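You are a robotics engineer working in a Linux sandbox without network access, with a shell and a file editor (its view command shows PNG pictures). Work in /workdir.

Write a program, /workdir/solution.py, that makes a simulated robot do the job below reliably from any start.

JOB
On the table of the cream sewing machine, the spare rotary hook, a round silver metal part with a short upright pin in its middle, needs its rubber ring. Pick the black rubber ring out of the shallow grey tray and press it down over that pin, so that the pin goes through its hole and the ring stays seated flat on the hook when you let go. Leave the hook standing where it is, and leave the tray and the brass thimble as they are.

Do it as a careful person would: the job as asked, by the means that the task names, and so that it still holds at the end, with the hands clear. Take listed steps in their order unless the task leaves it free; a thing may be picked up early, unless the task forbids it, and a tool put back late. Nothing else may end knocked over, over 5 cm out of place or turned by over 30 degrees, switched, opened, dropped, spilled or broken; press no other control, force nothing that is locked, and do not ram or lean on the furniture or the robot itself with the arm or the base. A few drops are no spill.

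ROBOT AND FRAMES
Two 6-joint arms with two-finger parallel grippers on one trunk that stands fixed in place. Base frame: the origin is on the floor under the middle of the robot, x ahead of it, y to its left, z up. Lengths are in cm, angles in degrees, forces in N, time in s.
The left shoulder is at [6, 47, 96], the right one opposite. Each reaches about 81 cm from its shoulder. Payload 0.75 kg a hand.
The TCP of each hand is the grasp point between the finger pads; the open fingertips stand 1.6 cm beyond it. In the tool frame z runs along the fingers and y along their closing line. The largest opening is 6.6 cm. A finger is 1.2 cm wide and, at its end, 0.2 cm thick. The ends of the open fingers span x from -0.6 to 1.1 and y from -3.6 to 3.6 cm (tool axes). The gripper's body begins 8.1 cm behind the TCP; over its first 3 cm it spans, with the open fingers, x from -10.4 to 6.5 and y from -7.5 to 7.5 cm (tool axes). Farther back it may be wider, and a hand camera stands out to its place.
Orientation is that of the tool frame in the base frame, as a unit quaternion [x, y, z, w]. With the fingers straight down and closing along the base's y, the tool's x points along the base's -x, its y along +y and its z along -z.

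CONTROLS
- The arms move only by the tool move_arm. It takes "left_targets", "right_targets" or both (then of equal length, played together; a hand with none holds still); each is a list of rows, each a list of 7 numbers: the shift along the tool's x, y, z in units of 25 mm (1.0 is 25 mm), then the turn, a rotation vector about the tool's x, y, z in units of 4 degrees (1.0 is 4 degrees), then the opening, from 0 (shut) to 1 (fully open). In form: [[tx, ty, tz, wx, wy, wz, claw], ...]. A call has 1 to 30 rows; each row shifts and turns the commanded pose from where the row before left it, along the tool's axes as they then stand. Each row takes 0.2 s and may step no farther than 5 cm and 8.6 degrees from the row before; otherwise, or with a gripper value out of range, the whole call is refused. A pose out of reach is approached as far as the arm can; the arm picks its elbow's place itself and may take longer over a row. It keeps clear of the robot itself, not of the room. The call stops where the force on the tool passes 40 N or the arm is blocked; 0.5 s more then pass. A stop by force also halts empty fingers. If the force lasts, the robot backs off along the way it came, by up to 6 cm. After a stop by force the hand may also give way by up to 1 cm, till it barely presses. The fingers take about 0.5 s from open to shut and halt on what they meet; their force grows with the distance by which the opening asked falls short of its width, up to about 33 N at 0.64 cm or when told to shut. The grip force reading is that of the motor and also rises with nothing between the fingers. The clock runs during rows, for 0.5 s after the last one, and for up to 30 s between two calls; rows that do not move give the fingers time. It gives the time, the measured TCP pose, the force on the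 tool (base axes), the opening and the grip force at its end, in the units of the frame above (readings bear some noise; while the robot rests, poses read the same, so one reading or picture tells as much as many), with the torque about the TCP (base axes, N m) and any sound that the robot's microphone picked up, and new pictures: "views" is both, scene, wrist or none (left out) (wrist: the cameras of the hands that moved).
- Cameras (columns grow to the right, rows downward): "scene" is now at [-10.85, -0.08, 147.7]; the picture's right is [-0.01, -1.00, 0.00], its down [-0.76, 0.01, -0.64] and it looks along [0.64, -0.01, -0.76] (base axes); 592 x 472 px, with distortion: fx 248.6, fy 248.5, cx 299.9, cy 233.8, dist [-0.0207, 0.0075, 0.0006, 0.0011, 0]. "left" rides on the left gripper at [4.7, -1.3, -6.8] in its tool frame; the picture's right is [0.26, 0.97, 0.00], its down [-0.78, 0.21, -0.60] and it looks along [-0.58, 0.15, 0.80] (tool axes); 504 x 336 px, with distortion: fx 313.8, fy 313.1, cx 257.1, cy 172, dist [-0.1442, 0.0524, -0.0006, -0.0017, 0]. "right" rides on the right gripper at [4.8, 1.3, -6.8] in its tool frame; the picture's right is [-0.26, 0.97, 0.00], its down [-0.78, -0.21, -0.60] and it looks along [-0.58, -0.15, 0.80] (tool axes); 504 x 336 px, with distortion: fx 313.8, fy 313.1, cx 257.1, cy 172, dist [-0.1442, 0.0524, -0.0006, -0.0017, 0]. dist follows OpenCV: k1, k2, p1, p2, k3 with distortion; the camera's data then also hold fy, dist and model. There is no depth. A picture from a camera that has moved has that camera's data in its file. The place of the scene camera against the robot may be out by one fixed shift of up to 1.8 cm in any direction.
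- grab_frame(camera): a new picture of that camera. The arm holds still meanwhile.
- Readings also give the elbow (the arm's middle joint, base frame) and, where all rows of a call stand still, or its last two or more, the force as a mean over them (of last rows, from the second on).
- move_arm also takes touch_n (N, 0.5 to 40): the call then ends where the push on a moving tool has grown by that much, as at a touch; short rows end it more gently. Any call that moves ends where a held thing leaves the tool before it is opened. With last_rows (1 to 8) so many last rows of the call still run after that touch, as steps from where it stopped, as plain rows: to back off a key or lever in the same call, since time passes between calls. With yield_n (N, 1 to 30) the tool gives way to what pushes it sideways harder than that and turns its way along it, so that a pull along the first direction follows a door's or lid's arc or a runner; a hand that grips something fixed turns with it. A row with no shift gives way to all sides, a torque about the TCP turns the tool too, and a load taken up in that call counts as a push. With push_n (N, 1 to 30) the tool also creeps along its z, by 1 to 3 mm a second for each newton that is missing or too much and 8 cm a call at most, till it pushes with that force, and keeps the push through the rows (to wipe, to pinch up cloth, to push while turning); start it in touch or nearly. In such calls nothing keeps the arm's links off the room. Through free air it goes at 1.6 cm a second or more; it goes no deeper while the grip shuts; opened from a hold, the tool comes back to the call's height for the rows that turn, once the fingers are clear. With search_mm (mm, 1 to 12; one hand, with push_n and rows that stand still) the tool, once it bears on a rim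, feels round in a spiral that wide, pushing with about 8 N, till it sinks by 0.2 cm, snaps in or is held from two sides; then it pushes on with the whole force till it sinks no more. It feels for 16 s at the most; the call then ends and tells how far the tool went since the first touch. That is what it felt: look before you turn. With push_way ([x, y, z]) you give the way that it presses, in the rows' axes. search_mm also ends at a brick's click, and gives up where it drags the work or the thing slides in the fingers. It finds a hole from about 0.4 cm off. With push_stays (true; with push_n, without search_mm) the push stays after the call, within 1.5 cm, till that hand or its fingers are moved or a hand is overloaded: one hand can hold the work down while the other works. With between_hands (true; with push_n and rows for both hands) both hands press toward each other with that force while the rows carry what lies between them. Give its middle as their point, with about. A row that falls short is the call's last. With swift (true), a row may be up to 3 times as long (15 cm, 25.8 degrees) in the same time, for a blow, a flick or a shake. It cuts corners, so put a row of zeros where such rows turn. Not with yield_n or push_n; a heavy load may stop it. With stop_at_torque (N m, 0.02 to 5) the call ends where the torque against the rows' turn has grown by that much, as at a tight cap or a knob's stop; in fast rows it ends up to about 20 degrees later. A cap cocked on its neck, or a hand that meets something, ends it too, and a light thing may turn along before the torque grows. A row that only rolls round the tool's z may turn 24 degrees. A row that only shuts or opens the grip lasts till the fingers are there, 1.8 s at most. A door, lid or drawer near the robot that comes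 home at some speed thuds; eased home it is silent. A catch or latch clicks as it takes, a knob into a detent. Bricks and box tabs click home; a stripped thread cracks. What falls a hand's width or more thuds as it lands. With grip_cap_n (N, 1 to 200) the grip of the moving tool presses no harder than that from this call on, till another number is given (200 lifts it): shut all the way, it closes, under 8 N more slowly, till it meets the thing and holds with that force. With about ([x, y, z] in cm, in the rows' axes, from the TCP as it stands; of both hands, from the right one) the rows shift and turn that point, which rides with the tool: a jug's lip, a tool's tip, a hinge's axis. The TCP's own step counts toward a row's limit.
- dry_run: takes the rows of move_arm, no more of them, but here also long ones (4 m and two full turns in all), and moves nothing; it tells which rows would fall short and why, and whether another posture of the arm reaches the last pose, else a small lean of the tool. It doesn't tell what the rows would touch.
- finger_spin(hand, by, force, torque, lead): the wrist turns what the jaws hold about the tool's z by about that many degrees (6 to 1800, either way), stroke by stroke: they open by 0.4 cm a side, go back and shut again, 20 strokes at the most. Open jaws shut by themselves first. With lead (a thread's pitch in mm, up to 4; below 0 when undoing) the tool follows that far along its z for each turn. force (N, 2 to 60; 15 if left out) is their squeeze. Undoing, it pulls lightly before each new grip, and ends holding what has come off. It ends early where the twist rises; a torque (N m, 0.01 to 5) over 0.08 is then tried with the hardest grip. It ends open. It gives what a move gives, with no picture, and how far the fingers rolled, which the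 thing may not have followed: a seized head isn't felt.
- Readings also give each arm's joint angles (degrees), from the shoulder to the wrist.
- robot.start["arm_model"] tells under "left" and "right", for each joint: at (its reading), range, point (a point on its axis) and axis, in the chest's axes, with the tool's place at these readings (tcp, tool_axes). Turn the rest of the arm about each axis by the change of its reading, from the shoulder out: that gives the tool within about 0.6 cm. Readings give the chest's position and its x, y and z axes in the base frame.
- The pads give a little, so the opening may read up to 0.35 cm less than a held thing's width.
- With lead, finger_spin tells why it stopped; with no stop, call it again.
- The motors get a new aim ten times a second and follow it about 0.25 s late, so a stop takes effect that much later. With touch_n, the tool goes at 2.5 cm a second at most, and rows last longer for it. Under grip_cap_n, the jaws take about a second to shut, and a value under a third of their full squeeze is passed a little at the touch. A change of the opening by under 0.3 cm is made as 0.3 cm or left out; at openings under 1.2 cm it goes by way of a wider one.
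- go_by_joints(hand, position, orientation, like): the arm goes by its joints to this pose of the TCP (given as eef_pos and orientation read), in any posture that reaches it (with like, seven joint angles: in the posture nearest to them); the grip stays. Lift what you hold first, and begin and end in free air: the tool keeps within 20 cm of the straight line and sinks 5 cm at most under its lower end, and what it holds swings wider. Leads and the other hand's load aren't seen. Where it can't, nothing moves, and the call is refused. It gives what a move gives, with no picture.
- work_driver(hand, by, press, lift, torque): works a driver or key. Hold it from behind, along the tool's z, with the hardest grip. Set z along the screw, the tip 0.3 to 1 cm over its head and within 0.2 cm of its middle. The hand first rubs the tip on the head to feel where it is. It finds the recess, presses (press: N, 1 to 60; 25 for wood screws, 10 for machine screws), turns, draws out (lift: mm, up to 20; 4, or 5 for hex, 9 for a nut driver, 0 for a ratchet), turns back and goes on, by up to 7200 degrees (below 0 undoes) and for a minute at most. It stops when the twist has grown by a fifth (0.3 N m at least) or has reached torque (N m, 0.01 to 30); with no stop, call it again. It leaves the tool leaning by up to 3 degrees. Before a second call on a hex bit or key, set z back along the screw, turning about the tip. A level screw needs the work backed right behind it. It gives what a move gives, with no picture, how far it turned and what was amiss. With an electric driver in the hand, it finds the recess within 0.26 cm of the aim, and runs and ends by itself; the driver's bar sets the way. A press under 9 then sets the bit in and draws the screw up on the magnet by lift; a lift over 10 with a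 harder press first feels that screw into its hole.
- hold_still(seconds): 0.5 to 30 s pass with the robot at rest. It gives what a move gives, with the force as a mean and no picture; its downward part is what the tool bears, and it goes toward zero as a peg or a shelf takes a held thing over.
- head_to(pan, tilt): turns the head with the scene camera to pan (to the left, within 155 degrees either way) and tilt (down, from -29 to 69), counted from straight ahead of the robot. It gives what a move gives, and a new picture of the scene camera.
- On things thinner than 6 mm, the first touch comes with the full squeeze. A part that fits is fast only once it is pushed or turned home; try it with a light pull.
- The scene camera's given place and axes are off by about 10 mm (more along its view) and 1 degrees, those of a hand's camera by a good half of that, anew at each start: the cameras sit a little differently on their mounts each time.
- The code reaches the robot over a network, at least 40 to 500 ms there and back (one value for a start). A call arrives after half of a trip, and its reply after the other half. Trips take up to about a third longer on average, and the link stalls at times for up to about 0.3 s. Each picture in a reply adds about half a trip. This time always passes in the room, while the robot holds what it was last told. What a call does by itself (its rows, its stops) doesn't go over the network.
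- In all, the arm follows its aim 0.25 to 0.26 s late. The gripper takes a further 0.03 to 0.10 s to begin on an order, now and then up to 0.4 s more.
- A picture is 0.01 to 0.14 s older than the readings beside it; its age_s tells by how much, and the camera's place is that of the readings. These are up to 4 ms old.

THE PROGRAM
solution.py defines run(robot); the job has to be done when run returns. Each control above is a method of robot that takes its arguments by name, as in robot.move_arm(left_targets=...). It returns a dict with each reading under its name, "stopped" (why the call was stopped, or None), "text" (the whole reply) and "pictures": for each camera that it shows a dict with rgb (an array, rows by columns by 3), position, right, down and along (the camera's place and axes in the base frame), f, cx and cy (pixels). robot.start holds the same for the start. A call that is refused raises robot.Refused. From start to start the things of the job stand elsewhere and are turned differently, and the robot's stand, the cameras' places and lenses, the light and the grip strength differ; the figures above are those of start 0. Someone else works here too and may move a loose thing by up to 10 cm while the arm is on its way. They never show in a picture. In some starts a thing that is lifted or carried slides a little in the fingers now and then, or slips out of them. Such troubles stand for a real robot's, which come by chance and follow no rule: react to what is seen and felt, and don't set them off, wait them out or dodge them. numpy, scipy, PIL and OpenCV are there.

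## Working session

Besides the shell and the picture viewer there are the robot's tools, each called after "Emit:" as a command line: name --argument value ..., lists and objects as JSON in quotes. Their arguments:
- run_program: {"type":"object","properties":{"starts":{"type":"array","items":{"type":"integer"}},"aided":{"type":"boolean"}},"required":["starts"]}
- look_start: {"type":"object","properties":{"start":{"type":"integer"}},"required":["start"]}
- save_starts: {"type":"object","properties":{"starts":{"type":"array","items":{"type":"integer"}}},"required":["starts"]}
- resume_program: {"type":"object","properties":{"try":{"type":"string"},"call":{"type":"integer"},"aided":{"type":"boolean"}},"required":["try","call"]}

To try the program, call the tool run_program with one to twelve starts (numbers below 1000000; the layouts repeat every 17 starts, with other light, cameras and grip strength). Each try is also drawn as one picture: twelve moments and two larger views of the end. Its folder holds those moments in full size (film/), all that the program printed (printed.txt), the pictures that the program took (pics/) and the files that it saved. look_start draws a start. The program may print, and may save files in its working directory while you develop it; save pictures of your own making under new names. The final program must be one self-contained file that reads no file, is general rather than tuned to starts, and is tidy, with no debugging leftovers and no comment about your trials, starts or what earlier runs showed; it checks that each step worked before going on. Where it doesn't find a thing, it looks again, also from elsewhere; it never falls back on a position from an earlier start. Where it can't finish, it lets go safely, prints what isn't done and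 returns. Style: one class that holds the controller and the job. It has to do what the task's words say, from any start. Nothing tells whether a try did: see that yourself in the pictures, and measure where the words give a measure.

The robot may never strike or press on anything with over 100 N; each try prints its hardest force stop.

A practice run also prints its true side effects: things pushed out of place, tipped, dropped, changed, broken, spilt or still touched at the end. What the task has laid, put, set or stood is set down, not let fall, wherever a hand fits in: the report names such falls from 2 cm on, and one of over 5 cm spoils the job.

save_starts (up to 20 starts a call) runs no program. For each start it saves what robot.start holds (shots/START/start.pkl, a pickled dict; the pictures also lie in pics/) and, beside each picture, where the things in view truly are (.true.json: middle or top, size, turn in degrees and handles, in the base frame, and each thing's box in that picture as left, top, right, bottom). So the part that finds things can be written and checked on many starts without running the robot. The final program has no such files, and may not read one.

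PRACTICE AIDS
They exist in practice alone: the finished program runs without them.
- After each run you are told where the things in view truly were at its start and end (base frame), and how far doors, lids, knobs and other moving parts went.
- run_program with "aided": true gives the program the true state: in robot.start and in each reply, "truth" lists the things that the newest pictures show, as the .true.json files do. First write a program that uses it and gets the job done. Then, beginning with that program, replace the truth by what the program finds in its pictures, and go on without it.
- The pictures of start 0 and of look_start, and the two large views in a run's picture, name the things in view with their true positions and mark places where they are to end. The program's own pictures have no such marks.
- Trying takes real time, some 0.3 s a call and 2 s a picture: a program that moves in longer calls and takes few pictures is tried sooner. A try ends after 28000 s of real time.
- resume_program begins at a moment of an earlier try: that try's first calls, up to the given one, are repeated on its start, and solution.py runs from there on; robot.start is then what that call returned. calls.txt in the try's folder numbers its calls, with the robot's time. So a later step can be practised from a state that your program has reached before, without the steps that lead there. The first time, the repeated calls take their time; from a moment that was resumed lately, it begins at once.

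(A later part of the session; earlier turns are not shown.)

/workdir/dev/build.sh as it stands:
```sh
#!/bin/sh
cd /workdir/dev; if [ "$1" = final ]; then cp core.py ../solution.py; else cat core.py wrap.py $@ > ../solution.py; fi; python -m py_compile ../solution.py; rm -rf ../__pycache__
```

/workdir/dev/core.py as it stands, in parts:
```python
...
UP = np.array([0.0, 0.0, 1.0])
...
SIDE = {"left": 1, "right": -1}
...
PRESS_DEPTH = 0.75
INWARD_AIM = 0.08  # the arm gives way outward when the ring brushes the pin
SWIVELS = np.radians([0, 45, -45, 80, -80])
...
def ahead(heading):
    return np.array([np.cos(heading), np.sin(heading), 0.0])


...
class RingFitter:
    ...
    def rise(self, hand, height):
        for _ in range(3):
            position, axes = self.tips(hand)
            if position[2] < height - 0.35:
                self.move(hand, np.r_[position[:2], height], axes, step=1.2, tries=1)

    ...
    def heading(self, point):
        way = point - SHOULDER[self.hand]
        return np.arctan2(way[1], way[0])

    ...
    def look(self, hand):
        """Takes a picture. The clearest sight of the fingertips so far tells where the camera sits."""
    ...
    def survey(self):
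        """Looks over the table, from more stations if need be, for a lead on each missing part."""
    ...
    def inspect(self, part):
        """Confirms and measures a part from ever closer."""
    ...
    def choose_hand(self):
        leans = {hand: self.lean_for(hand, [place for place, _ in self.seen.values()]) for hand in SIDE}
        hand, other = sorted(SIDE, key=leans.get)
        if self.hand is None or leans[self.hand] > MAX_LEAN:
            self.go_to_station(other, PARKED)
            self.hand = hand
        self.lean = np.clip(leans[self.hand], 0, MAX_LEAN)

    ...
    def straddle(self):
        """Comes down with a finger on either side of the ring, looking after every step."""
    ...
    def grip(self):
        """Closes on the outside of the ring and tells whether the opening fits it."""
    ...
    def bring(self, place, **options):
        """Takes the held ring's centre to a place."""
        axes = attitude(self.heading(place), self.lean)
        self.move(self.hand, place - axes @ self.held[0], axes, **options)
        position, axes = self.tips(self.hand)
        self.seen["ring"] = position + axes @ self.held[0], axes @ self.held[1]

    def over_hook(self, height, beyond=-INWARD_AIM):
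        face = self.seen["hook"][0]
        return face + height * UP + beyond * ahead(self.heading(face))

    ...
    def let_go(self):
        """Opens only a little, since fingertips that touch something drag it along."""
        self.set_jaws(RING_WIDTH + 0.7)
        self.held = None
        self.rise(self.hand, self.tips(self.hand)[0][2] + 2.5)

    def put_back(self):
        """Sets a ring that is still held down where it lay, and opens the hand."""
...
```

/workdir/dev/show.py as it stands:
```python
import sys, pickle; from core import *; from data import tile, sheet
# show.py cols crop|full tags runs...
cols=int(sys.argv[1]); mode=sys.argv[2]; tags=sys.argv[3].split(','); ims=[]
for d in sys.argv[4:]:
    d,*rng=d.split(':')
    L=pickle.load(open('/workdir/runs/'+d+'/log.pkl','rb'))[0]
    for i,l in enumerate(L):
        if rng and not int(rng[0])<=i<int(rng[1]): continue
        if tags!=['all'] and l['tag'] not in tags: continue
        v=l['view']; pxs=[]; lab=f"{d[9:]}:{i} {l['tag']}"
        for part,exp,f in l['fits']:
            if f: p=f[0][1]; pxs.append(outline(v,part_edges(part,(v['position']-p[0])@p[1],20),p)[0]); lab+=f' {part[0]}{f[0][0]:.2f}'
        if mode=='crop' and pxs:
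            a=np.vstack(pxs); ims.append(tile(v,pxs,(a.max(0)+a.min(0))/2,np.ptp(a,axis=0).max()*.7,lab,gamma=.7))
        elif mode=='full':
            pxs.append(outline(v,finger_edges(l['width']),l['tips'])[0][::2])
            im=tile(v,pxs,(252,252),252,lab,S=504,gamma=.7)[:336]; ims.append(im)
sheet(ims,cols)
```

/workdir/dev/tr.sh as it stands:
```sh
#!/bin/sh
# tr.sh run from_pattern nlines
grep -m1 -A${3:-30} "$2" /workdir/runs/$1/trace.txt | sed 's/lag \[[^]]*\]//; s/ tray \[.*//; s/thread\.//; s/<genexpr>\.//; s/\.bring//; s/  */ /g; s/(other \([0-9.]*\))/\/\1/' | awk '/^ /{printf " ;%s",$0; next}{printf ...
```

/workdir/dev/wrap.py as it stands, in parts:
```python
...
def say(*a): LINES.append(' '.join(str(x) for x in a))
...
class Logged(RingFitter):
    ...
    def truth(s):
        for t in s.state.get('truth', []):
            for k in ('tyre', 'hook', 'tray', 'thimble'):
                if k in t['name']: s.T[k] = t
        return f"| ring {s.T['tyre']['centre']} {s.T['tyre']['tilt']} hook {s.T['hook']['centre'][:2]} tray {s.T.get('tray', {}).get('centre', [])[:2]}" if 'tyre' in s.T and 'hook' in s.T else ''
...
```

```bash
cd /workdir/dev && for s in 107 110 111; do grep "|" ../runs/018_start$s/trace.txt | grep -B2 -A3 -m1 " press " | sed 's/thread\.//; s/ tray.*//; s/  */ /g' | cut -c1-190; echo; done; grep -B2 -A3 -m1 grip.set ../runs/018_start113/trace.txt | cut -c1-220; echo; grep -h -m1 " press " ../runs/018_*/trace.txt | grep -o "F [0-9]* [0-9-]*" | tr '\n' ';'; echo; ./tr.sh 018_start14 grip.set 40 | cut -c1-130
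```

```text
66.7 l carry.bring [31.04 -1.23 76.15] err [-0. 0.1 -0.3] lag [-0.2 -0.5 -0.3 1.1 0.5 -0.4] F 16 0 w 3.0 | ring [31.2, -0.9, 76.3] 0 hook [31.3, -1.1]
70.1 l carry.bring [31.21 -1.28 75.05] err [0.08 0.03 0.04] lag [-0.1 0.4 -0.3 0.5 -0.2 -0.5] F 15 5 w 3.0 | ring [31.4, -1.0, 75.2] 13 hook [31.3, -0.9]
72.3 l press [31.31 -1.26 74.73] lag [-0.1 0.8 -0.2 0.8 0.1 -0.5] F 10 9 w 3.0 | ring [31.5, -0.9, 74.9] 0 hook [31.3, -0.8]
73.9 l press [31.32 -1.21 74.73] lag [-0. -0.8 0. 0.7 -0.3 -0.4] F 12 -1 w 3.0 | ring [31.5, -0.9, 74.9] 0 hook [31.4, -0.8]
76.1 l let_go.set_jaws [31.42 -1.29 74.78] lag [-0.1 -0.8 0.1 1. -0.1 -0.3] F 9 -1 w 3.7 | ring [31.5, -0.9, 74.9] 0 hook [31.4, -0.8]
78.8 l let_go.rise [31.32 -1.37 77.11] err [-0.1 -0.07 -0.17] lag [-0.1 -2.3 -0.1 0.8 -0.2 -0.4] F 9 -8 w 3.7 | ring [31.5, -0.9, 74.9] 0 hook [31.4, -0.8]

51.3 l carry.bring [38.07 16.15 76.19] err [0.05 0.03 0.11] lag [ 0.3 0.6 0.3 0.5 -0. -0.3] F 7 6 w 2.92 | ring [37.8, 15.6, 76.6] 0 hook [37.9, 15.5]
55.3 l carry.bring [37.98 16.1 74.66] err [-0.06 0. -0. ] lag [ 0.3 0.7 -0.2 0.4 0. -0.4] F 7 6 w 2.88 | ring [37.7, 15.6, 75.1] 8 hook [37.7, 15.6]
57.4 l press [37.94 16.15 74.39] lag [ 0.2 1.4 0. 0.5 -0.2 -0.5] F 16 14 w 2.86 | ring [37.7, 15.7, 74.9] 0 hook [37.6, 15.7]
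59.0 l press [37.94 16.13 74.36] lag [ 0.2 -0.5 0.1 0.5 -0.2 -0.4] F 1 0 w 2.84 | ring [37.7, 15.6, 74.9] 0 hook [37.6, 15.7]
61.1 l let_go.set_jaws [37.94 16.13 74.36] lag [ 0.2 -0.5 0.1 0.5 -0.2 -0.4] F 2 -2 w 3.74 | ring [37.7, 15.6, 74.9] 0 hook [37.6, 15.7]
63.8 l let_go.rise [37.88 16.06 76.85] err [-0.06 -0.06 -0.01] lag [ 0.1 -1.5 -0. 0.5 0.1 -0.4] F 9 -8 w 3.74 | ring [37.7, 15.6, 74.9] 0 hook [37.6, 15.7]

53.9 l carry.bring [40.1 12.73 76.1 ] err [-0.04 0.01 0.13] lag [ 0.1 0.6 0.3 0.7 -0.1 -0.3] F 7 5 w 3.0 | ring [39.5, 11.4, 76.6] 1 hook [39.6, 11.3]
58.0 l carry.bring [39.98 12.97 74.4 ] err [-0.17 0.25 -0.1 ] lag [-0.1 0.7 -0. 1.3 -0.4 -1.3] F 12 6 w 3.0 | ring [39.3, 11.6, 74.9] 2 hook [39.2, 11.7]
60.2 l press [40.03 12.95 74.35] lag [-0. 1.6 -0.1 1.1 -0.2 -1. ] F 16 14 w 3.0 | ring [39.4, 11.6, 74.9] 0 hook [39.2, 11.7]
61.9 l press [40.02 12.93 74.34] lag [-0.1 -0.2 -0. 1.1 -0.2 -1.1] F 5 -1 w 3.0 | ring [39.4, 11.6, 74.9] 0 hook [39.2, 11.7]
64.7 l let_go.set_jaws [39.98 12.99 74.32] lag [-0. -0.2 0.1 1.2 -0.5 -1.1] F 5 -1 w 3.69 | ring [39.4, 11.6, 74.9] 0 hook [39.2, 11.7]
67.4 l let_go.rise [39.97 13.02 76.78] err [-0.02 0.03 -0.04] lag [-0.1 -1.6 0.4 0.7 -0.2 -0.3] F 14 -9 w 3.69 | ring [39.4, 11.6, 74.9] 0 hook [39.2, 11.7]

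49.8 l straddle [50.7   4.81 73.89] err [-0.   -0.02  0.03] lag [ 0.1  0.3 -0.1  0.5 -0.8 -0.5] F 24 5 w 4.2  | ring [50.9, 5.0, 73.7] 0 hook [42.5, 2.7] tray [50.9, 5.0]
     ring 0.67 (other 0.21) [50.57  4.93 73.98] [ 0.5 -0.6] in hand [ 0.15  0.   -0.13] corner 0.08
52.5 l grip.set_jaws [50.76  4.52 73.97]  lag [ 0.1  0.2  0.1 -0.2 -0.4  0.3] F 11 4 w 3.02  
54.3 l approach.rise [50.84  4.5  77.42] err [ 0.07 -0.02  0.26] lag [-0. -0. -0. -0.  0.  0.] F 10 0 w 1.17 stopped in row 5 (left hand): the held thing left the tool; the commanded pose is now the measured one 
ATTEMPT the ring could not be brought over the pin left 15.448488476635807
55.9 l put_back.let_go.set_jaws [50.84  4.5  77.42]  lag [-0. -0. -0. -0.  0.  0.] F 2 1 w 3.74  

F 14 13;F 10 9;F 19 12;F 16 9;F 16 14;F 16 14;F 17 10;F 13 10;F 11 10;F 16 11;

89.3 r grip.set_jaws [49.1 -3.87 73.48] F 4 4 w 3.01 
91.4 r approach.rise [49.14 -3.71 76.85] err [0.04 0.16 0.29] F 9 -9 w 3.01 
94.9 r approach.carry [40.69 -0.26 77.09] err [0.33 0.16 0.28] F 22 -7 w 3.01 | ring [40.6, 0.1, 77.4] 2 hook [39.9, -0.7] ; ring 
98.2 r carry [39.97 -1.15 76.57] err [-0.01 -0.04 0.15] F 25 -8 w 3.01 | ring [40.0, -0.8, 76.9] 1 hook [39.9, -0.7] ; ring 0.92 /
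101.3 r carry [40.01 -1.13 75.84] err [ 0.09 -0.01 -0.2 ] F 9 3 w 3.01 | ring [40.0, -0.7, 76.1] 2 hook [39.9, -0.7] ; ring 0.77 /
105.3 r carry [40.03 -1.2 74.61] err [ 0.1 -0.08 0.02] F 13 6 w 3.01 | ring [40.0, -0.8, 74.9] 1 hook [39.9, -0.7] ; ring 0.73 /0.
107.7 r press [40.1 -1.15 74.61] F 11 10 w 3.01 | ring [40.0, -0.7, 74.9] 0 hook [40.0, -0.7] ; ring 0.70 /0.04 [ 1.2 -0. ] ; ring
109.4 r press [40.1 -1.14 74.61] F 9 1 w 3.01 | ring [40.0, -0.7, 74.9] 0 hook [40.0, -0.7] ; ring 0.71 /0.06 [1.6 0.7] ; ring-hoo
111.7 r let_go.set_jaws [40.07 -1.13 74.61] F 9 1 w 3.71 | ring [40.0, -0.7, 74.9] 0 hook [40.0, -0.7] ; ring 0.76 /0.34 [0.9 1. ]
114.5 r let_go.rise [39.99 -1.24 76.87] err [-0.08 -0.11 -0.24] F 10 -10 w 3.71 | ring [40.0, -0.7, 74.9] 0 hook [40.0, -0.7] ; ri
116.7 r seated.look_down_at [38.98 -2.33 77.66] err [-0.12 -0.09 -0. ] F 20 -6 w 3.71 | ring [40.0, -0.7, 74.9] 0 hook [40.0, -0.7
ATTEMPT None right 14.106949865286223
119.5 r go_to_station.rise [38.85 -2.47 80.23] err [-0.13 -0.13 -0.37] F 11 -10 w 3.71 
121.0 r go_to_station.rise [38.85 -2.45 80.54] err [ 0. 0.02 -0.06] F 9 -9 w 3.71 
125.1 r go_to_station [ 28.48 -31.89 98.09] err [0.09 0.01 0.09] F 13 -1 w 6.61 
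```

```bash
cd /workdir/dev && sed -i 's/^INWARD_AIM = 0.08/INWARD_AIM = 0.04/' core.py && cat > inject.py <<'E'

EXTRA = False
CASES = {'by rim': ('tray', (-3.1, 1), .5), 'on rim in': ('tray', (-4.1, -2), 1), 'on rim out': ('tray', (-5.7, 2), 1), 'corner': ('tray', (-3.0, 5.4), .5),
         'by hook': ('hook', (0, 3.5), -.6), 'on hook': ('hook', (2.4, 0), .9), 'far rim': ('tray', (0, -5.6), .5), 'behind hook': ('hook', (3.6, 0), -.6)}
ORDER = ORDERS = None
def place(j, name):
    ref, off, h = CASES[name]
    if not j.survey(): return False
    j.choose_hand()
    for part in ('hook', 'ring'):
        if not j.inspect(part): return False
        j.choose_hand()
    shift = j.seen['ring'][0] - j.T['tyre']['centre']
    if not (j.straddle() and j.grip()): return False
    p = np.array(j.T[ref]['centre']) + shift
    if ref == 'hook':
        p = j.seen['hook'][0] - .2 * UP; a = j.heading(p); p = p + off[0] * ahead(a) + off[1] * ahead(a + np.pi / 2) + h * UP
    else: p = p + [off[0], off[1] * SIDE[j.hand], h]
    j.rise(j.hand, j.over_hook(2.4)[2]); j.bring(np.r_[p[:2], j.over_hook(2.4)[2]]); j.bring(p, step=.5, tries=1, may_touch=True)
    j.let_go(); j.seen.pop('ring'); j.look(j.hand)
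    return True
def run(robot):
    j = Logged(robot); j.truth(); names = list(CASES)
    k = int(abs(robot.start['left_eef_pos'][0]) * 100) % len(names)
    try:
        for name in ORDER or (names[k:] + names[:k])[:4]:
            say('CASE', name)
            if not any(place(j, name) or j.put_back() for _ in range(2)): print('could not place', j.brief); break
            r = dict(j.T['tyre']); j.brief.clear(); n = len(LOG); say('RECOVER', name)
            print(name, r['centre'], r['tilt'], end=' -> '); j.run(5)
            print('   ', n, j.T['tyre']['centre'], j.T['hook']['centre'][:2], j.T['tray']['centre'][:2], *j.brief); j.brief.clear()
    finally:
        pickle.dump((LOG, j.moves), open('log.pkl', 'wb')); open('trace.txt', 'w').write('\n'.join(LINES) + '\n')
E
./build.sh inject.py; python - <<'E'
import pickle
for s in range(17):
    st=pickle.load(open(f'/workdir/shots/{s}/start.pkl','rb')); print(s,int(abs(st['left_eef_pos'][0])*100)%8,end='; ')
E
```

```text
0 3; 1 4; 2 5; 3 4; 4 7; 5 7; 6 2; 7 7; 8 6; 9 0; 10 5; 11 1; 12 2; 13 4; 14 5; 15 7; 16 7; 
```

Emit:
run_program --starts '[9,3,12,4,10]' --aided true

```text
start 9: the program ran to its end; ended at 596 s after 339 calls; force stops 0; side effects: none; picture: runs/019_start9/film.png
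truly, at the start (base frame, cm): new winder tyre middle [49.2, 0.0, 73.7], turned -90.0 degrees; new rotary hook middle [39.6, 11.3, 74.4], turned -172.0 degrees; new thimble middle [42.2, -16.0, 74.0], turned -90.0 degrees; label tray middle [49.2, 0.0, 73.5], turned 0.0 degrees; coverstitch machine foot lifter middle [69.9, -1.3, 92.2], turned to 70.0 degrees (shut 0.0, open 70.0); coverstitch machine needle bar middle [72.0, -10.0, 88.6], slid to 0.0 (shut 0.0, open 2.4); coverstitch machine presser foot middle [72.0, -8.5, 86.3], slid to 1.2 (shut 0.0, open 1.2)
truly, at the end (base frame, cm): new winder tyre middle [42.5, 0.3, 73.3], turned 164.0 degrees; new rotary hook middle [40.0, 11.3, 74.4], turned -170.0 degrees; label tray middle [49.0, 0.6, 73.5], turned -1.0 degrees; new thimble middle [42.2, -16.0, 74.0], turned -90.0 degrees; coverstitch machine presser foot middle [72.0, -8.5, 86.3], slid to 1.2 (shut 0.0, open 1.2); coverstitch machine foot lifter middle [69.9, -1.3, 92.2], turned to 70.0 degrees (shut 0.0, open 70.0); coverstitch machine first tension knob middle [81.0, -14.1, 100.5], turned to 90.0 degrees (shut 0.0, open 180.0); coverstitch machine looper cover middle [84.0, -17.2, 77.2], turned to 0.0 degrees (shut 0.0, open 85.0); coverstitch machine second tension knob middle [86.0, -14.1, 100.2], turned to 90.0 degrees (shut 0.0, open 180.0)
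truly, parts that move: coverstitch machine foot lifter turns from 0 (shut) to 70 (open) degrees: 70 at the start, 70 to 70 on the way, 70 at the end; coverstitch machine needle bar slides from 0 (shut) to 24 (open) mm: 0 at the start, 0 to 0 on the way, 0 at the end; coverstitch machine presser foot slides from 0 (shut) to 12 (open) mm: 12 at the start, 12 to 12 on the way, 12 at the end; coverstitch machine looper cover turns from 0 (shut) to 85 (open) degrees: 0 at the start, 0 to 0 on the way, 0 at the end; coverstitch machine first tension knob turns from 0 (shut) to 180 (open) degrees: 90 at the start, 90 to 90 on the way, 90 at the end; coverstitch machine feed dog slides from -6 (shut) to 6 (open) mm: 0 at the start, 0 to 0 on the way, 0 at the end; coverstitch machine second tension knob turns from 0 (shut) to 180 (open) degrees: 90 at the start, 90 to 90 on the way, 90 at the end
by rim [45.7, 0.9, 74.0] 14 -> Done: the ring is seated on the hook.
    12 [39.7, 11.3, 74.9] [39.7, 11.2] [49.1, 0.1] [None]
on rim in [39.8, 11.2, 74.9] 0 -> Done: the ring is seated on the hook.
    42 [40.1, 11.4, 74.9] [40.0, 11.3] [49.1, 0.1] [None]
on rim out [43.2, 2.1, 73.9] 27 -> Not done: the hook could not be made out from close by.
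    76 [42.5, 0.3, 73.3] [40.0, 11.3] [49.0, 0.6] [the ring could not be gripped] [the ring could not be gripped] [the ring could not be gripped] [the ring could not be gripped] [the hook could not be made out from close by]
could not place ['LOST:inspect:hook', 'LOST:inspect:hook']

start 3: the program ran to its end; ended at 755 s after 316 calls; force stops 0; side effects: none; picture: runs/019_start3/film.png
truly, at the start (base frame, cm): new winder tyre middle [44.0, 3.3, 73.7], turned -90.0 degrees; new rotary hook middle [31.2, 14.8, 74.4], turned -137.0 degrees; coverstitch machine foot lifter middle [59.9, -6.3, 92.2], turned to 70.0 degrees (shut 0.0, open 70.0); new thimble middle [37.0, -12.7, 74.0], turned -90.0 degrees; label tray middle [44.0, 3.3, 73.5], turned 0.0 degrees; coverstitch machine presser foot middle [62.0, -13.5, 86.3], slid to 1.2 (shut 0.0, open 1.2)
truly, at the end (base frame, cm): new winder tyre middle [31.7, 13.3, 74.2], turned -153.0 degrees; new rotary hook middle [31.1, 15.2, 74.4], turned -136.0 degrees; coverstitch machine foot lifter middle [59.9, -6.3, 92.2], turned to 70.0 degrees (shut 0.0, open 70.0); coverstitch machine presser foot middle [62.0, -13.5, 86.3], slid to 1.2 (shut 0.0, open 1.2); coverstitch machine needle bar middle [62.0, -15.0, 88.6], slid to 0.0 (shut 0.0, open 2.4); coverstitch machine feed dog middle [62.0, -14.9, 81.6], slid to 0.0 (shut -0.6, open 0.6); new thimble middle [37.0, -12.7, 74.0], turned -90.0 degrees; label tray middle [44.0, 3.3, 73.5], turned 0.0 degrees; coverstitch machine first tension knob middle [71.0, -19.1, 100.5], turned to 90.0 degrees (shut 0.0, open 180.0); coverstitch machine looper cover middle [74.0, -22.2, 77.2], turned to 0.0 degrees (shut 0.0, open 85.0)
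truly, parts that move: coverstitch machine foot lifter turns from 0 (shut) to 70 (open) degrees: 70 at the start, 70 to 70 on the way, 70 at the end; coverstitch machine presser foot slides from 0 (shut) to 12 (open) mm: 12 at the start, 12 to 12 on the way, 12 at the end; coverstitch machine looper cover turns from 0 (shut) to 85 (open) degrees: 0 at the start, 0 to 0 on the way, 0 at the end; coverstitch machine needle bar slides from 0 (shut) to 24 (open) mm: 0 at the start, 0 to 0 on the way, 0 at the end; coverstitch machine feed dog slides from -6 (shut) to 6 (open) mm: 0 at the start, 0 to 0 on the way, 0 at the end; coverstitch machine second tension knob turns from 0 (shut) to 180 (open) degrees: 90 at the start, 90 to 90 on the way, 90 at the end; coverstitch machine third tension knob turns from 0 (shut) to 180 (open) degrees: 90 at the start, 90 to 90 on the way, 90 at the end; coverstitch machine stitch dial turns from 0 (shut) to 140 (open) degrees: 70 at the start, 70 to 70 on the way, 70 at the end
by hook [34.2, 17.4, 73.3] 0 -> Done: the ring is seated on the hook.
    11 [31.0, 15.1, 74.9] [30.9, 15.0] [44.0, 3.3] [None]
on hook [31.7, 13.3, 74.2] 49 -> Not done: the hook could not be made out from close by.
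    43 [31.7, 13.3, 74.2] [31.1, 15.2] [44.0, 3.3] LOST:inspect:ring LOST:straddle:ring [the ring could not be gripped] LOST:inspect:ring LOST:straddle:ring [the ring could not be gripped] LOST:inspect:ring LOST:inspect:ring [the ring could not be made out from close by] LOST:inspect:hook LOST:inspect:hook LOST:inspect:hook [the hook could not be made out from close by] LOST:inspect:hook LOST:inspect:hook [the hook could not be made out from close by]
could not place ['LOST:inspect:hook', 'LOST:inspect:hook', 'LOST:inspect:hook']

start 12: the program ran to its end; ended at 666 s after 345 calls; force stops 0; side effects: none; picture: runs/019_start12/film.png
truly, at the start (base frame, cm): new winder tyre middle [53.0, -5.0, 73.7], turned -90.0 degrees; new rotary hook middle [31.5, -2.9, 74.4], turned -100.0 degrees; new thimble middle [46.0, -21.0, 74.0], turned -90.0 degrees; coverstitch machine needle bar middle [67.0, -15.0, 88.6], slid to 0.0 (shut 0.0, open 2.4); coverstitch machine presser foot middle [67.0, -13.5, 86.3], slid to 1.2 (shut 0.0, open 1.2); coverstitch machine foot lifter middle [64.9, -6.3, 92.2], turned to 70.0 degrees (shut 0.0, open 70.0); coverstitch machine feed dog middle [67.0, -14.9, 81.6], slid to 0.0 (shut -0.6, open 0.6); coverstitch machine first tension knob middle [76.0, -19.1, 100.5], turned to 90.0 degrees (shut 0.0, open 180.0); label tray middle [53.0, -5.0, 73.5], turned 0.0 degrees; coverstitch machine looper cover middle [79.0, -22.2, 77.2], turned to 0.0 degrees (shut 0.0, open 85.0)
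truly, at the end (base frame, cm): new winder tyre middle [49.6, -10.4, 74.0], turned -161.0 degrees; new rotary hook middle [31.5, -2.8, 74.4], turned -99.0 degrees; label tray middle [53.2, -4.8, 73.5], turned 0.0 degrees; new thimble middle [46.0, -21.0, 74.0], turned -90.0 degrees; coverstitch machine foot lifter middle [64.9, -6.3, 92.2], turned to 70.0 degrees (shut 0.0, open 70.0); coverstitch machine looper cover middle [79.0, -22.2, 77.2], turned to 0.0 degrees (shut 0.0, open 85.0); coverstitch machine first tension knob middle [76.0, -19.1, 100.5], turned to 90.0 degrees (shut 0.0, open 180.0)
truly, parts that move: coverstitch machine needle bar slides from 0 (shut) to 24 (open) mm: 0 at the start, 0 to 0 on the way, 0 at the end; coverstitch machine presser foot slides from 0 (shut) to 12 (open) mm: 12 at the start, 12 to 12 on the way, 12 at the end; coverstitch machine foot lifter turns from 0 (shut) to 70 (open) degrees: 70 at the start, 70 to 70 on the way, 70 at the end; coverstitch machine feed dog slides from -6 (shut) to 6 (open) mm: 0 at the start, 0 to 0 on the way, 0 at the end; coverstitch machine first tension knob turns from 0 (shut) to 180 (open) degrees: 90 at the start, 90 to 90 on the way, 90 at the end; coverstitch machine looper cover turns from 0 (shut) to 85 (open) degrees: 0 at the start, 0 to 0 on the way, 0 at the end; coverstitch machine stitch dial turns from 0 (shut) to 140 (open) degrees: 70 at the start, 70 to 70 on the way, 70 at the end
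on rim out [47.4, -7.1, 74.0] 33 -> Done: the ring is seated on the hook.
    18 [31.5, -2.7, 74.9] [31.3, -2.7] [53.1, -4.9] STOP:approach.bring:the held thing left the tool;  [the ring could not be brought over the pin] [None]
corner [49.6, -10.4, 74.0] 165 -> Not done: the ring could not be made out from close by.
    65 [49.6, -10.4, 74.0] [31.5, -2.8] [53.2, -4.8] [the ring could not be gripped] LOST:straddle:ring [the ring could not be gripped] LOST:straddle:ring [the ring could not be gripped] LOST:straddle:ring [the ring could not be gripped] LOST:inspect:ring LOST:inspect:ring [the ring could not be made out from close by]
could not place ['LOST:straddle:ring', 'LOST:straddle:ring']

start 4: the program ran to its end; ended at 727 s after 381 calls; force stops 0; side effects: none; picture: runs/019_start4/film.png
truly, at the start (base frame, cm): new winder tyre middle [49.0, 5.6, 73.7], turned -90.0 degrees; new rotary hook middle [37.4, 14.9, 74.4], turned -119.0 degrees; new thimble middle [42.0, -10.4, 74.0], turned -90.0 degrees; coverstitch machine foot lifter middle [64.9, -6.3, 92.2], turned to 70.0 degrees (shut 0.0, open 70.0); label tray middle [49.0, 5.6, 73.5], turned 0.0 degrees; coverstitch machine needle bar middle [67.0, -15.0, 88.6], slid to 0.0 (shut 0.0, open 2.4); coverstitch machine presser foot middle [67.0, -13.5, 86.3], slid to 1.2 (shut 0.0, open 1.2)
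truly, at the end (base frame, cm): new winder tyre middle [34.6, 13.3, 73.8], turned -37.0 degrees; new rotary hook middle [37.3, 14.8, 74.4], turned -120.0 degrees; new thimble middle [42.0, -10.4, 74.0], turned -90.0 degrees; label tray middle [49.5, 5.2, 73.5], turned 1.0 degrees; coverstitch machine presser foot middle [67.0, -13.5, 86.3], slid to 1.2 (shut 0.0, open 1.2)
truly, parts that move: coverstitch machine foot lifter turns from 0 (shut) to 70 (open) degrees: 70 at the start, 70 to 70 on the way, 70 at the end; coverstitch machine needle bar slides from 0 (shut) to 24 (open) mm: 0 at the start, 0 to 0 on the way, 0 at the end; coverstitch machine presser foot slides from 0 (shut) to 12 (open) mm: 12 at the start, 12 to 12 on the way, 12 at the end; coverstitch machine feed dog slides from -6 (shut) to 6 (open) mm: 0 at the start, 0 to 0 on the way, 0 at the end; coverstitch machine looper cover turns from 0 (shut) to 85 (open) degrees: 0 at the start, 0 to 0 on the way, 0 at the end
behind hook [40.1, 12.2, 73.3] 0 -> Done: the ring is seated on the hook.
    11 [37.3, 14.8, 74.9] [37.2, 14.7] [49.0, 5.6] [None]
by rim [45.9, 6.6, 73.7] 0 -> Done: the ring is seated on the hook.
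    36 [37.2, 14.8, 74.9] [37.3, 14.7] [49.2, 5.3] [the ring could not be gripped] [None]
on rim in [44.9, 3.3, 74.2] 24 -> Not done: the hook could not be made out from close by.
    76 [34.6, 13.3, 73.8] [37.3, 14.8] [49.5, 5.2] [the ring could not be gripped] STOP:approach.bring:the held thing left the tool;  [the ring could not be brought over the pin] LOST:inspect:ring LOST:inspect:ring [the ring could not be made out from close by] LOST:inspect:hook LOST:inspect:hook [the hook could not be made out from close by] LOST:inspect:hook LOST:inspect:hook [the hook could not be made out from close by]
could not place ['LOST:inspect:hook', 'LOST:inspect:hook', 'LOST:inspect:hook', 'LOST:inspect:hook', 'LOST:inspect:hook']

start 10: the program ran to its end; ended at 505 s after 242 calls; force stops 0; side effects: none; picture: runs/019_start10/film.png
truly, at the start (base frame, cm): new winder tyre middle [54.0, -7.4, 73.7], turned -90.0 degrees; new rotary hook middle [36.1, 0.2, 74.4], turned -141.0 degrees; new thimble middle [47.0, -23.4, 74.0], turned -90.0 degrees; label tray middle [54.0, -7.4, 73.5], turned 0.0 degrees; coverstitch machine needle bar middle [72.0, -10.0, 88.6], slid to 0.0 (shut 0.0, open 2.4); coverstitch machine presser foot middle [72.0, -8.5, 86.3], slid to 1.2 (shut 0.0, open 1.2); coverstitch machine feed dog middle [72.0, -9.9, 81.6], slid to 0.0 (shut -0.6, open 0.6); coverstitch machine foot lifter middle [69.9, -1.3, 92.2], turned to 70.0 degrees (shut 0.0, open 70.0); coverstitch machine first tension knob middle [81.0, -14.1, 100.5], turned to 90.0 degrees (shut 0.0, open 180.0)
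truly, at the end (base frame, cm): new winder tyre middle [37.3, 1.7, 74.2], turned -58.0 degrees; new rotary hook middle [36.1, 0.2, 74.4], turned -141.0 degrees; new thimble middle [47.0, -23.4, 74.0], turned -90.0 degrees; label tray middle [54.0, -7.4, 73.5], turned 0.0 degrees; coverstitch machine presser foot middle [72.0, -8.5, 86.3], slid to 1.2 (shut 0.0, open 1.2); coverstitch machine foot lifter middle [69.9, -1.3, 92.2], turned to 70.0 degrees (shut 0.0, open 70.0); coverstitch machine first tension knob middle [81.0, -14.1, 100.5], turned to 90.0 degrees (shut 0.0, open 180.0)
truly, parts that move: coverstitch machine needle bar slides from 0 (shut) to 24 (open) mm: 0 at the start, 0 to 0 on the way, 0 at the end; coverstitch machine presser foot slides from 0 (shut) to 12 (open) mm: 12 at the start, 12 to 12 on the way, 12 at the end; coverstitch machine feed dog slides from -6 (shut) to 6 (open) mm: 0 at the start, 0 to 0 on the way, 0 at the end; coverstitch machine foot lifter turns from 0 (shut) to 70 (open) degrees: 70 at the start, 70 to 70 on the way, 70 at the end; coverstitch machine first tension knob turns from 0 (shut) to 180 (open) degrees: 90 at the start, 90 to 90 on the way, 90 at the end; coverstitch machine looper cover turns from 0 (shut) to 85 (open) degrees: 0 at the start, 0 to 0 on the way, 0 at the end; coverstitch machine stitch dial turns from 0 (shut) to 140 (open) degrees: 70 at the start, 70 to 70 on the way, 70 at the end
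on hook [37.3, 1.7, 74.2] 50 -> Not done: the ring could not be made out from close by.
    18 [37.3, 1.7, 74.2] [36.1, 0.2] [54.0, -7.4] LOST:inspect:ring LOST:inspect:ring [the ring could not be made out from close by] LOST:inspect:ring LOST:inspect:ring [the ring could not be made out from close by] LOST:inspect:ring LOST:inspect:ring [the ring could not be made out from close by] LOST:inspect:ring LOST:inspect:ring [the ring could not be made out from close by] LOST:inspect:ring LOST:inspect:ring [the ring could not be made out from close by]
could not place ['LOST:inspect:ring', 'LOST:inspect:ring', 'LOST:inspect:ring', 'LOST:inspect:ring']
```

```bash
cd /workdir/dev && cat > tr2.sh <<'E'
#!/bin/sh
grep -m1 -A${3:-30} "$2" /workdir/runs/$1/trace.txt | sed 's/lag \[[^]]*\]//; s/ hook \[[^]]*\] tray \[.*//; s/\.look_down_at//; s/\.bring//; s/go_to_//; s/  */ /g; s/(other \([0-9.]*\))/\/\1/' | awk '/^ /{printf " ;%s",$0; next}{printf "\n%s",$0}'; echo
E
chmod +x tr2.sh; ./tr2.sh 019_start9 "RECOVER on rim out" 400 | grep -E "straddle|grip|ATTEMPT" | sed 's/^\([0-9.]*\) . \([a-z._]*\) \[[^]]*\]/\1 \2/' | cut -c1-200 | head -34;  ./tr2.sh 019_start9 "RECOVER on rim out" 400 | tail -22 | cut -c1-170
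```

```text
373.2 straddle err [ 0.18 -0.01 -0.03] F 11 4 w 4.34 | ring [43.2, 2.1, 73.9] 27 ; ring 0.91 /0.14 [43.31 3.47 73.7 ] [-26.2 -0.9] in hand [-0.1 0.01 1.69] corner 1.93
375.9 straddle err [-0.09 0.08 -0.06] F 19 5 w 4.34 | ring [43.2, 2.1, 73.9] 27 ; ring 0.89 /0.10 [43.33 3.41 73.69] [-24.2 0.4] in hand [-0.27 -0.1 0.55] corner 0.78
378.7 straddle err [ 0.07 -0.11 0.31] F 26 7 w 4.35 | ring [43.3, 2.1, 73.8] 26 ; ring 0.89 /0.20 [43.47 3.31 73.65] [-27.4 -0.4] in hand [0.01 0.03 0.12] corner 0.37
381.2 straddle err [ 0.13 -0.18 0.35] F 22 7 w 4.35 | ring [43.4, 2.0, 73.8] 25 ; ring 0.85 /0.26 [43.54 3.23 73.71] [-24.7 -1.5] in hand [0.14 0.07 0.06] corner 0.33
383.8 straddle err [ 0.14 -0.1 0.29] F 26 6 w 4.35 | ring [43.5, 2.0, 73.8] 25 ; ring 0.86 /0.16 [43.64 3.23 73.69] [-25.2 -1.2] in hand [0.14 0.08 0.07] corner 0.34
ATTEMPT the ring could not be gripped left 5.049567525623272
414.5 straddle err [-0.05 0.05 -0.06] F 26 3 w 4.14 | ring [43.5, 2.0, 73.8] 25 ; ring 0.80 /0.05 [43.55 3.17 73.61] [-20.6 -6.8] in hand [-0.23 -0.2 1.76] corner 1.98
417.2 straddle err [-0.08 -0.13 0.26] F 8 4 w 4.14 | ring [43.5, 2.0, 73.8] 25 ; ring 0.79 /0.15 [43.6 3.11 73.63] [-21. -5.4] in hand [-0.23 -0.01 0.85] corner 1.07
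420.4 straddle err [-0.02 0.12 0.15] F 24 7 w 4.14 | ring [43.5, 2.0, 73.8] 25 ; ring 0.73 /0.07 [43.7 3.05 73.65] [-20.5 -4.5] in hand [ 0.04 -0.22 -0.1 ] corner 0.16
422.4 straddle err [0.03 0.02 0.08] F 28 5 w 4.14 | ring [43.5, 1.9, 73.8] 26 ; ring 0.71 /0.10 [43.73 3.04 73.6 ] [-20.9 -4.7] in hand [ 0.07 -0.02 -0.1 ] corner 0.16
424.6 straddle err [0.01 0.02 0.13] F 27 6 w 4.14 | ring [43.5, 1.9, 73.8] 26 ; ring 0.73 /0.15 [43.71 3.03 73.63] [-20.5 -3.6] in hand [ 0.09 -0.01 -0.14] corner 0.12
427.8 grip.set_jaws F 8 7 w 0.77 
ATTEMPT the ring could not be gripped left 5.629399073083599
469.1 straddle err [0.19 0.13 0.01] F 27 3 w 4.18 | ring [42.6, 0.3, 73.3] 0 ; ring 0.85 /0.16 [42.87 1.7 73.31] [2.5 1.5] in hand [-0.61 -0.04 1.71] corner 1.85
471.8 straddle err [ 0.01 0.07 -0.02] F 29 4 w 4.18 | ring [42.6, 0.3, 73.3] 0 ; ring 0.85 /0.27 [42.93 1.73 73.29] [1.3 0.8] in hand [-0.16 0.02 0.61] corner 0.82
474.4 straddle err [ 0.11 -0.16 0.15] F 28 5 w 4.18 | ring [42.6, 0.3, 73.3] 0 ; ring 0.79 /0.29 [42.97 1.73 73.28] [1.8 1.1] in hand [ 0.22 -0.09 -0.08] corner 0.19
476.5 straddle err [-0.02 -0.08 0.18] F 28 6 w 4.19 | ring [42.5, 0.3, 73.3] 0 ; ring 0.79 /0.31 [42.9 1.73 73.32] [1.9 0.9] in hand [ 0.14 -0.05 -0.08] corner 0.17
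478.6 straddle err [ 0.25 -0.27 0.31] F 34 -7 w 4.18 | ring [42.5, 0.3, 73.3] 0 ; ring 0.78 /0.27 [42.88 1.74 73.25] [2.7 1.1] in hand [ 0.34 -0.3 0.12] corner 0.40
ATTEMPT the ring could not be gripped left 7.231033383015665
508.6 straddle err [0.07 0.14 0.73] F 5 3 w 4.34 | ring [42.5, 0.3, 73.3] 0 ; ring 0.73 /0.16 [40.17 0.4 76.19] [ -1.3 -17.4] in hand [ 3.58 -1.03 -0.25] corner 0.29
511.6 straddle err [0.21 0.12 0.85] F 9 -8 w 4.34 | ring [42.5, 0.3, 73.3] 0 ; ring 0.74 /0.10 [40.17 0.98 75.58] [ -2. -15.4] in hand [-0.31 0.76 4.95] corner 3.47
513.7 straddle err [ 0.38 -0.19 1.16] F 32 -4 w 4.34 | ring [42.5, 0.3, 73.3] 0 ; ring 0.74 /0.13 [40.14 0.96 75.68] [ -0.3 -14.5] in hand [0.12 0.55 4.3 ] corner 3.07
ATTEMPT the ring could not be gripped left 5.3657179257583305
ATTEMPT the hook could not be made out from close by left 4.8303229402956465
500.0 l inspect [41.21 3.77 79.85] err [ 0.13 0.07 -0.21] F 24 2 w 6.58 | ring [42.5, 0.3, 73.3] 0 ; ring 0.81 /0.03 [42.49 1.92 73.32] [-2.2 -0.2]
502.2 l inspect [41.63 2.97 77.54] err [0.03 0.07 0.23] F 23 4 w 6.58 | ring [42.5, 0.3, 73.3] 0 ; ring 0.80 /0.12 [42.3 2.28 73.75] [-4.4 1.2]
508.6 l straddle [41.84 2.2 76.24] err [0.07 0.14 0.73] F 5 3 w 4.34 | ring [42.5, 0.3, 73.3] 0 ; ring 0.73 /0.16 [40.17 0.4 76.19] [ -1.3 -17.4] in hand [ 3.58 -1.03 -0.
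511.6 l straddle [39.94 0.3 78.82] err [0.21 0.12 0.85] F 9 -8 w 4.34 | ring [42.5, 0.3, 73.3] 0 ; ring 0.74 /0.10 [40.17 0.98 75.58] [ -2. -15.4] in hand [-0.31 0.76 4.9
513.7 l straddle [40.11 0.57 78.51] err [ 0.38 -0.19 1.16] F 32 -4 w 4.34 | ring [42.5, 0.3, 73.3] 0 ; ring 0.74 /0.13 [40.14 0.96 75.68] [ -0.3 -14.5] in hand [0.12 0.55
ATTEMPT the ring could not be gripped left 5.3657179257583305
519.5 l inspect [31.28 21.14 87.36] err [-0.23 -0.07 0.58] F 15 -4 w 6.59 | ring [42.5, 0.3, 73.3] 0 ; hook 0.75 /0.10 [38.79 14.7 76.33] [-0.3 -0.3]
522.7 l inspect [37.24 16.08 84.34] err [-0.22 0.08 1.01] F 15 0 w 6.59 
524.1 l inspect [37.8 15.71 84.18] err [ 0.34 -0.29 0.85] F 15 2 w 6.59 | ring [42.5, 0.3, 73.3] 0 ; hook 0.77 /0.00 [38.5 14.34 76.2 ] [-3.6 -1.4]
ATTEMPT the hook could not be made out from close by left 4.8303229402956465
CASE corner| ring [42.5, 0.3, 73.3] 0 ; ring 0.09 /0.00 [84.61 0.18 71.86] [-4.4 14.5] ; hook 0.45 /0.41 [35.52 21.3 78.21] [-2.5 3.5]
528.9 r <genexpr>.place.survey.station [ 31.34 -24.09 95.99] err [ 0.08 0.16 -0.01] F 14 -5 w 6.59 | ring [42.5, 0.3, 73.3] 0 ; ring 0.64 /0.30 [42.9 0.28 72.46] [-0.5 2.
536.0 r <genexpr>.place.survey.station [ 23.06 -17.7 96.02] err [ 0.06 -0.15 0.02] F 13 -4 w 6.59 | ring [42.5, 0.3, 73.3] 0 ; ring 0.67 /0.37 [44.28 2.17 72.57] [-1.5 -0
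544.1 r <genexpr>.place.survey.station [ 35.14 -33.77 97.95] err [-0.1 0.22 -0.05] F 11 -4 w 6.59 | ring [42.5, 0.3, 73.3] 0 ; ring 0.30 /0.24 [ 70.15 -31.52 77.74] [-8.8
551.9 r <genexpr>.place.survey.station [ 22.2 -27.76 94.1 ] err [0.13 0.09 0.1 ] F 12 2 w 6.59 | ring [42.5, 0.3, 73.3] 0 ; ring 0.67 /0.25 [43.88 2.96 71.38] [-1.9 -0.9]
556.9 r <genexpr>.place.choose_hand.station [ 28.41 -31.91 98.07] err [ 0.03 -0.01 0.07] F 11 -5 w 6.59 | ring [42.5, 0.3, 73.3] 0 ; ring 0.50 /0.00 [101.17 -0.22 60.65] 
561.0 r <genexpr>.place.survey.station [ 31.33 -24.14 95.96] err [ 0.06 0.11 -0.04] F 12 -3 w 6.59 | ring [42.5, 0.3, 73.3] 0 ; ring 0.68 /0.00 [43.48 1.37 71. ] [-1. -0.
568.3 r <genexpr>.place.survey.station [ 23.14 -17.76 96.06] err [ 0.14 -0.2 0.06] F 12 -4 w 6.59 | ring [42.5, 0.3, 73.3] 0 ; ring 0.63 /0.46 [44.71 2.66 71.88] [ 1.1 -2
576.1 r <genexpr>.place.survey.station [ 35.04 -33.95 97.88] err [-0.19 0.03 -0.12] F 13 -5 w 6.59 | ring [42.5, 0.3, 73.3] 0 ; ring 0.24 /0.22 [ 68.3 -31.76 79.04] [-9.8
583.7 r <genexpr>.place.survey.station [ 22.16 -27.82 93.98] err [ 0.09 0.02 -0.02] F 13 3 w 6.59 | ring [42.5, 0.3, 73.3] 0 ; ring 0.67 /0.39 [43.74 2.87 71.58] [-3.3 -0
591.5 r <genexpr>.place.inspect [ 48.59 -42.56 86.35] err [-0.12 0.49 -0.25] F 13 2 w 6.59 | ring [42.5, 0.3, 73.3] 0 ; hook 0.23 /0.19 [ 56.26 -44.14 72.77] [ 5.6 -2.3]
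596.0 r <genexpr>.place.inspect [ 51.28 -33.88 86.69] err [-0.15 0.39 0.09] F 16 -1 w 6.59 | ring [42.5, 0.3, 73.3] 0 ; hook 0.25 /0.22 [ 62.39 -44.51 76.97] [-7.4 2.5]
```

```bash
cd /workdir/dev && python - <<'E'
import pickle; from core import *
np.set_printoptions(precision=1,suppress=True,linewidth=200)
L,M=pickle.load(open('/workdir/runs/019_start9/log.pkl','rb'))
T=[l for l in open('/workdir/runs/019_start9/trace.txt') if l[0].isdigit()]
for t,m in zip(T,M):
    if 465<float(t.split()[0])<529 : print(*t.split()[:3],np.degrees(m[2]),np.degrees(m[3]),np.degrees(m[4]) if m[4] is not None else '')
st=pickle.load(open('/workdir/shots/9/start.pkl','rb')); print(st['arm_model']['left']['range'])
print([(i,l['t']) for i,l in enumerate(L) if 499<l['t']<530])
E
python show.py 4 full all 019_start9:117:125
```

```text
469.1 l straddle [ 49.1  59.2  49.8   4.5  68.4 -48.2] [-0.   0.1  0.2  0.5 -0.1 -0.8] [-0.2  0.1  0.2  0.5 -0.2 -0.7]
471.8 l straddle [ 49.2  61.8  46.7   5.3  69.2 -48.9] [ 0.   0.1  0.2  0.9 -0.2 -0.6] [ 0.1  0.1  0.2  0.6 -0.1 -0.8]
474.4 l straddle [ 49.2  63.2  45.3   5.8  68.8 -48.5] [ 0.1  0.1  0.5  0.6 -0.6 -0.1] [ 0.   0.1  0.2  0.9 -0.7 -0.1]
476.5 l straddle [ 49.2  63.3  44.9   5.8  69.5 -48.5] [ 0.1 -0.   1.   0.3 -0.7 -0. ] [ 0.   0.1  0.5  0.5 -0.2 -0.1]
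478.6 l straddle [ 49.3  63.2  44.9   5.6  68.9 -48.5] [ 0.1 -2.7  1.4  0.4 -0.9 -0.2] [ 0.  -2.5  0.5  0.5 -0.7 -0.1]
482.2 l inspect.rise [ 49.3  58.4  42.4   5.6  76.2 -47.9] [ 0.  -3.   1.3  0.3 -0.9  0.1] [ 0.  -2.4  0.2  0.5 -0.2 -0.1]
486.9 l inspect.look_down_at [ 44.2   7.2 116.6   2.1  49.4  -2. ] [-0.3 -1.1  0.7  0.5 -0.5 -0.4] [-0.3 -1.7  0.5  0.3 -0.7  0.1]
490.6 l inspect.look_down_at [44.7 26.6 97.7  2.9 49.6 -2.3] [-0.1  0.5 -0.3  0.6 -0.1 -0.9] [ 0.   0.1  0.4  0.9 -0.6 -0.6]
493.2 l inspect.look_down_at [44.4 32.6 94.   2.6 47.3 -2.3] [-0.1  0.5 -0.3  0.1 -0.4 -0.1] [-0.3  0.5 -0.3  0.5 -0.7 -0.4]
496.4 l inspect.look_down_at [50.  25.4 91.9  1.4 57.2 -1.2] [-0.1 -1.8 -0.   0.8 -0.2 -0.8] [-0.1 -1.6 -0.3  0.1 -0.1 -0.1]
500.0 l inspect.look_down_at [50.2 47.4 63.2  1.8 63.9 -1.7] [-0.   0.2  0.   0.8 -0.  -0.7] [-0.1  0.5 -0.   0.6 -0.2 -0.9]
502.2 l inspect.look_down_at [50.6 51.4 60.1  1.3 63.  -1.7] [ 0.1 -0.   0.5  0.4 -1.1 -0.1] [-0.   0.2  0.   0.5 -0.4 -0.8]
508.6 l straddle [52.7 58.3 49.1 -5.1 72.3 83.3] [-0.  -0.2  0.6  0.5 -0.3 -0.3] [ 0.1 -0.   0.5  0.4 -0.  -0.1]
511.6 l straddle [55.2 56.9 46.7 -4.6 75.8 82.4] [ 0.1 -2.6  0.7  0.5 -0.5 -0.6] [-0.  -2.6  0.6  0.8 -0.3 -0.9]
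513.7 l straddle [54.9 55.9 49.3 -4.8 73.5 82.6] [-0.2 -2.7  1.5  0.3 -1.2 -0.1] [-0.2 -2.6  0.7  0.5 -1.1 -0.3]
519.5 l inspect.look_down_at [ 45.4   7.4 115.    0.6  53.4  -0.2] [-0.3 -1.3  0.7  0.1  0.  -0.6] [-0.2 -1.5  1.5  0.6 -0.5 -0.6]
522.7 l inspect.look_down_at [44.6 23.  97.9  0.2 55.2  0.1] [-0.3  0.5 -0.2  0.2 -0.2 -0.3] [-0.3 -0.2  0.6  0.3  0.  -0.1]
524.1 l inspect.look_down_at [44.5 23.6 97.2  0.  54.3  0.1] [-0.3  0.5 -0.2  0.4 -0.6 -1. ] [-0.3  0.5 -0.2  0.2 -1.2 -0.6]
528.9 r <genexpr>.place.survey.go_to_station [ 42.2   3.1 102.7  -0.2  78.9   0.4] [ 0.1  0.6 -0.3 -0.4  0.1 -0.1] [ 0.3  0.8 -0.5 -0.6 -0.1  0.4]
[[-175.0, 175.0], [-104.0, 70.0], [0.0, 0.0], [2.0, 178.0], [-175.0, 175.0], [-105.0, 126.0], [-175.0, 175.0]]
[(123, 500.0), (124, 502.2), (125, 508.6), (126, 511.6), (127, 513.7), (128, 519.5), (129, 524.1), (130, 524.1), (131, 528.9), (132, 528.9)]
```

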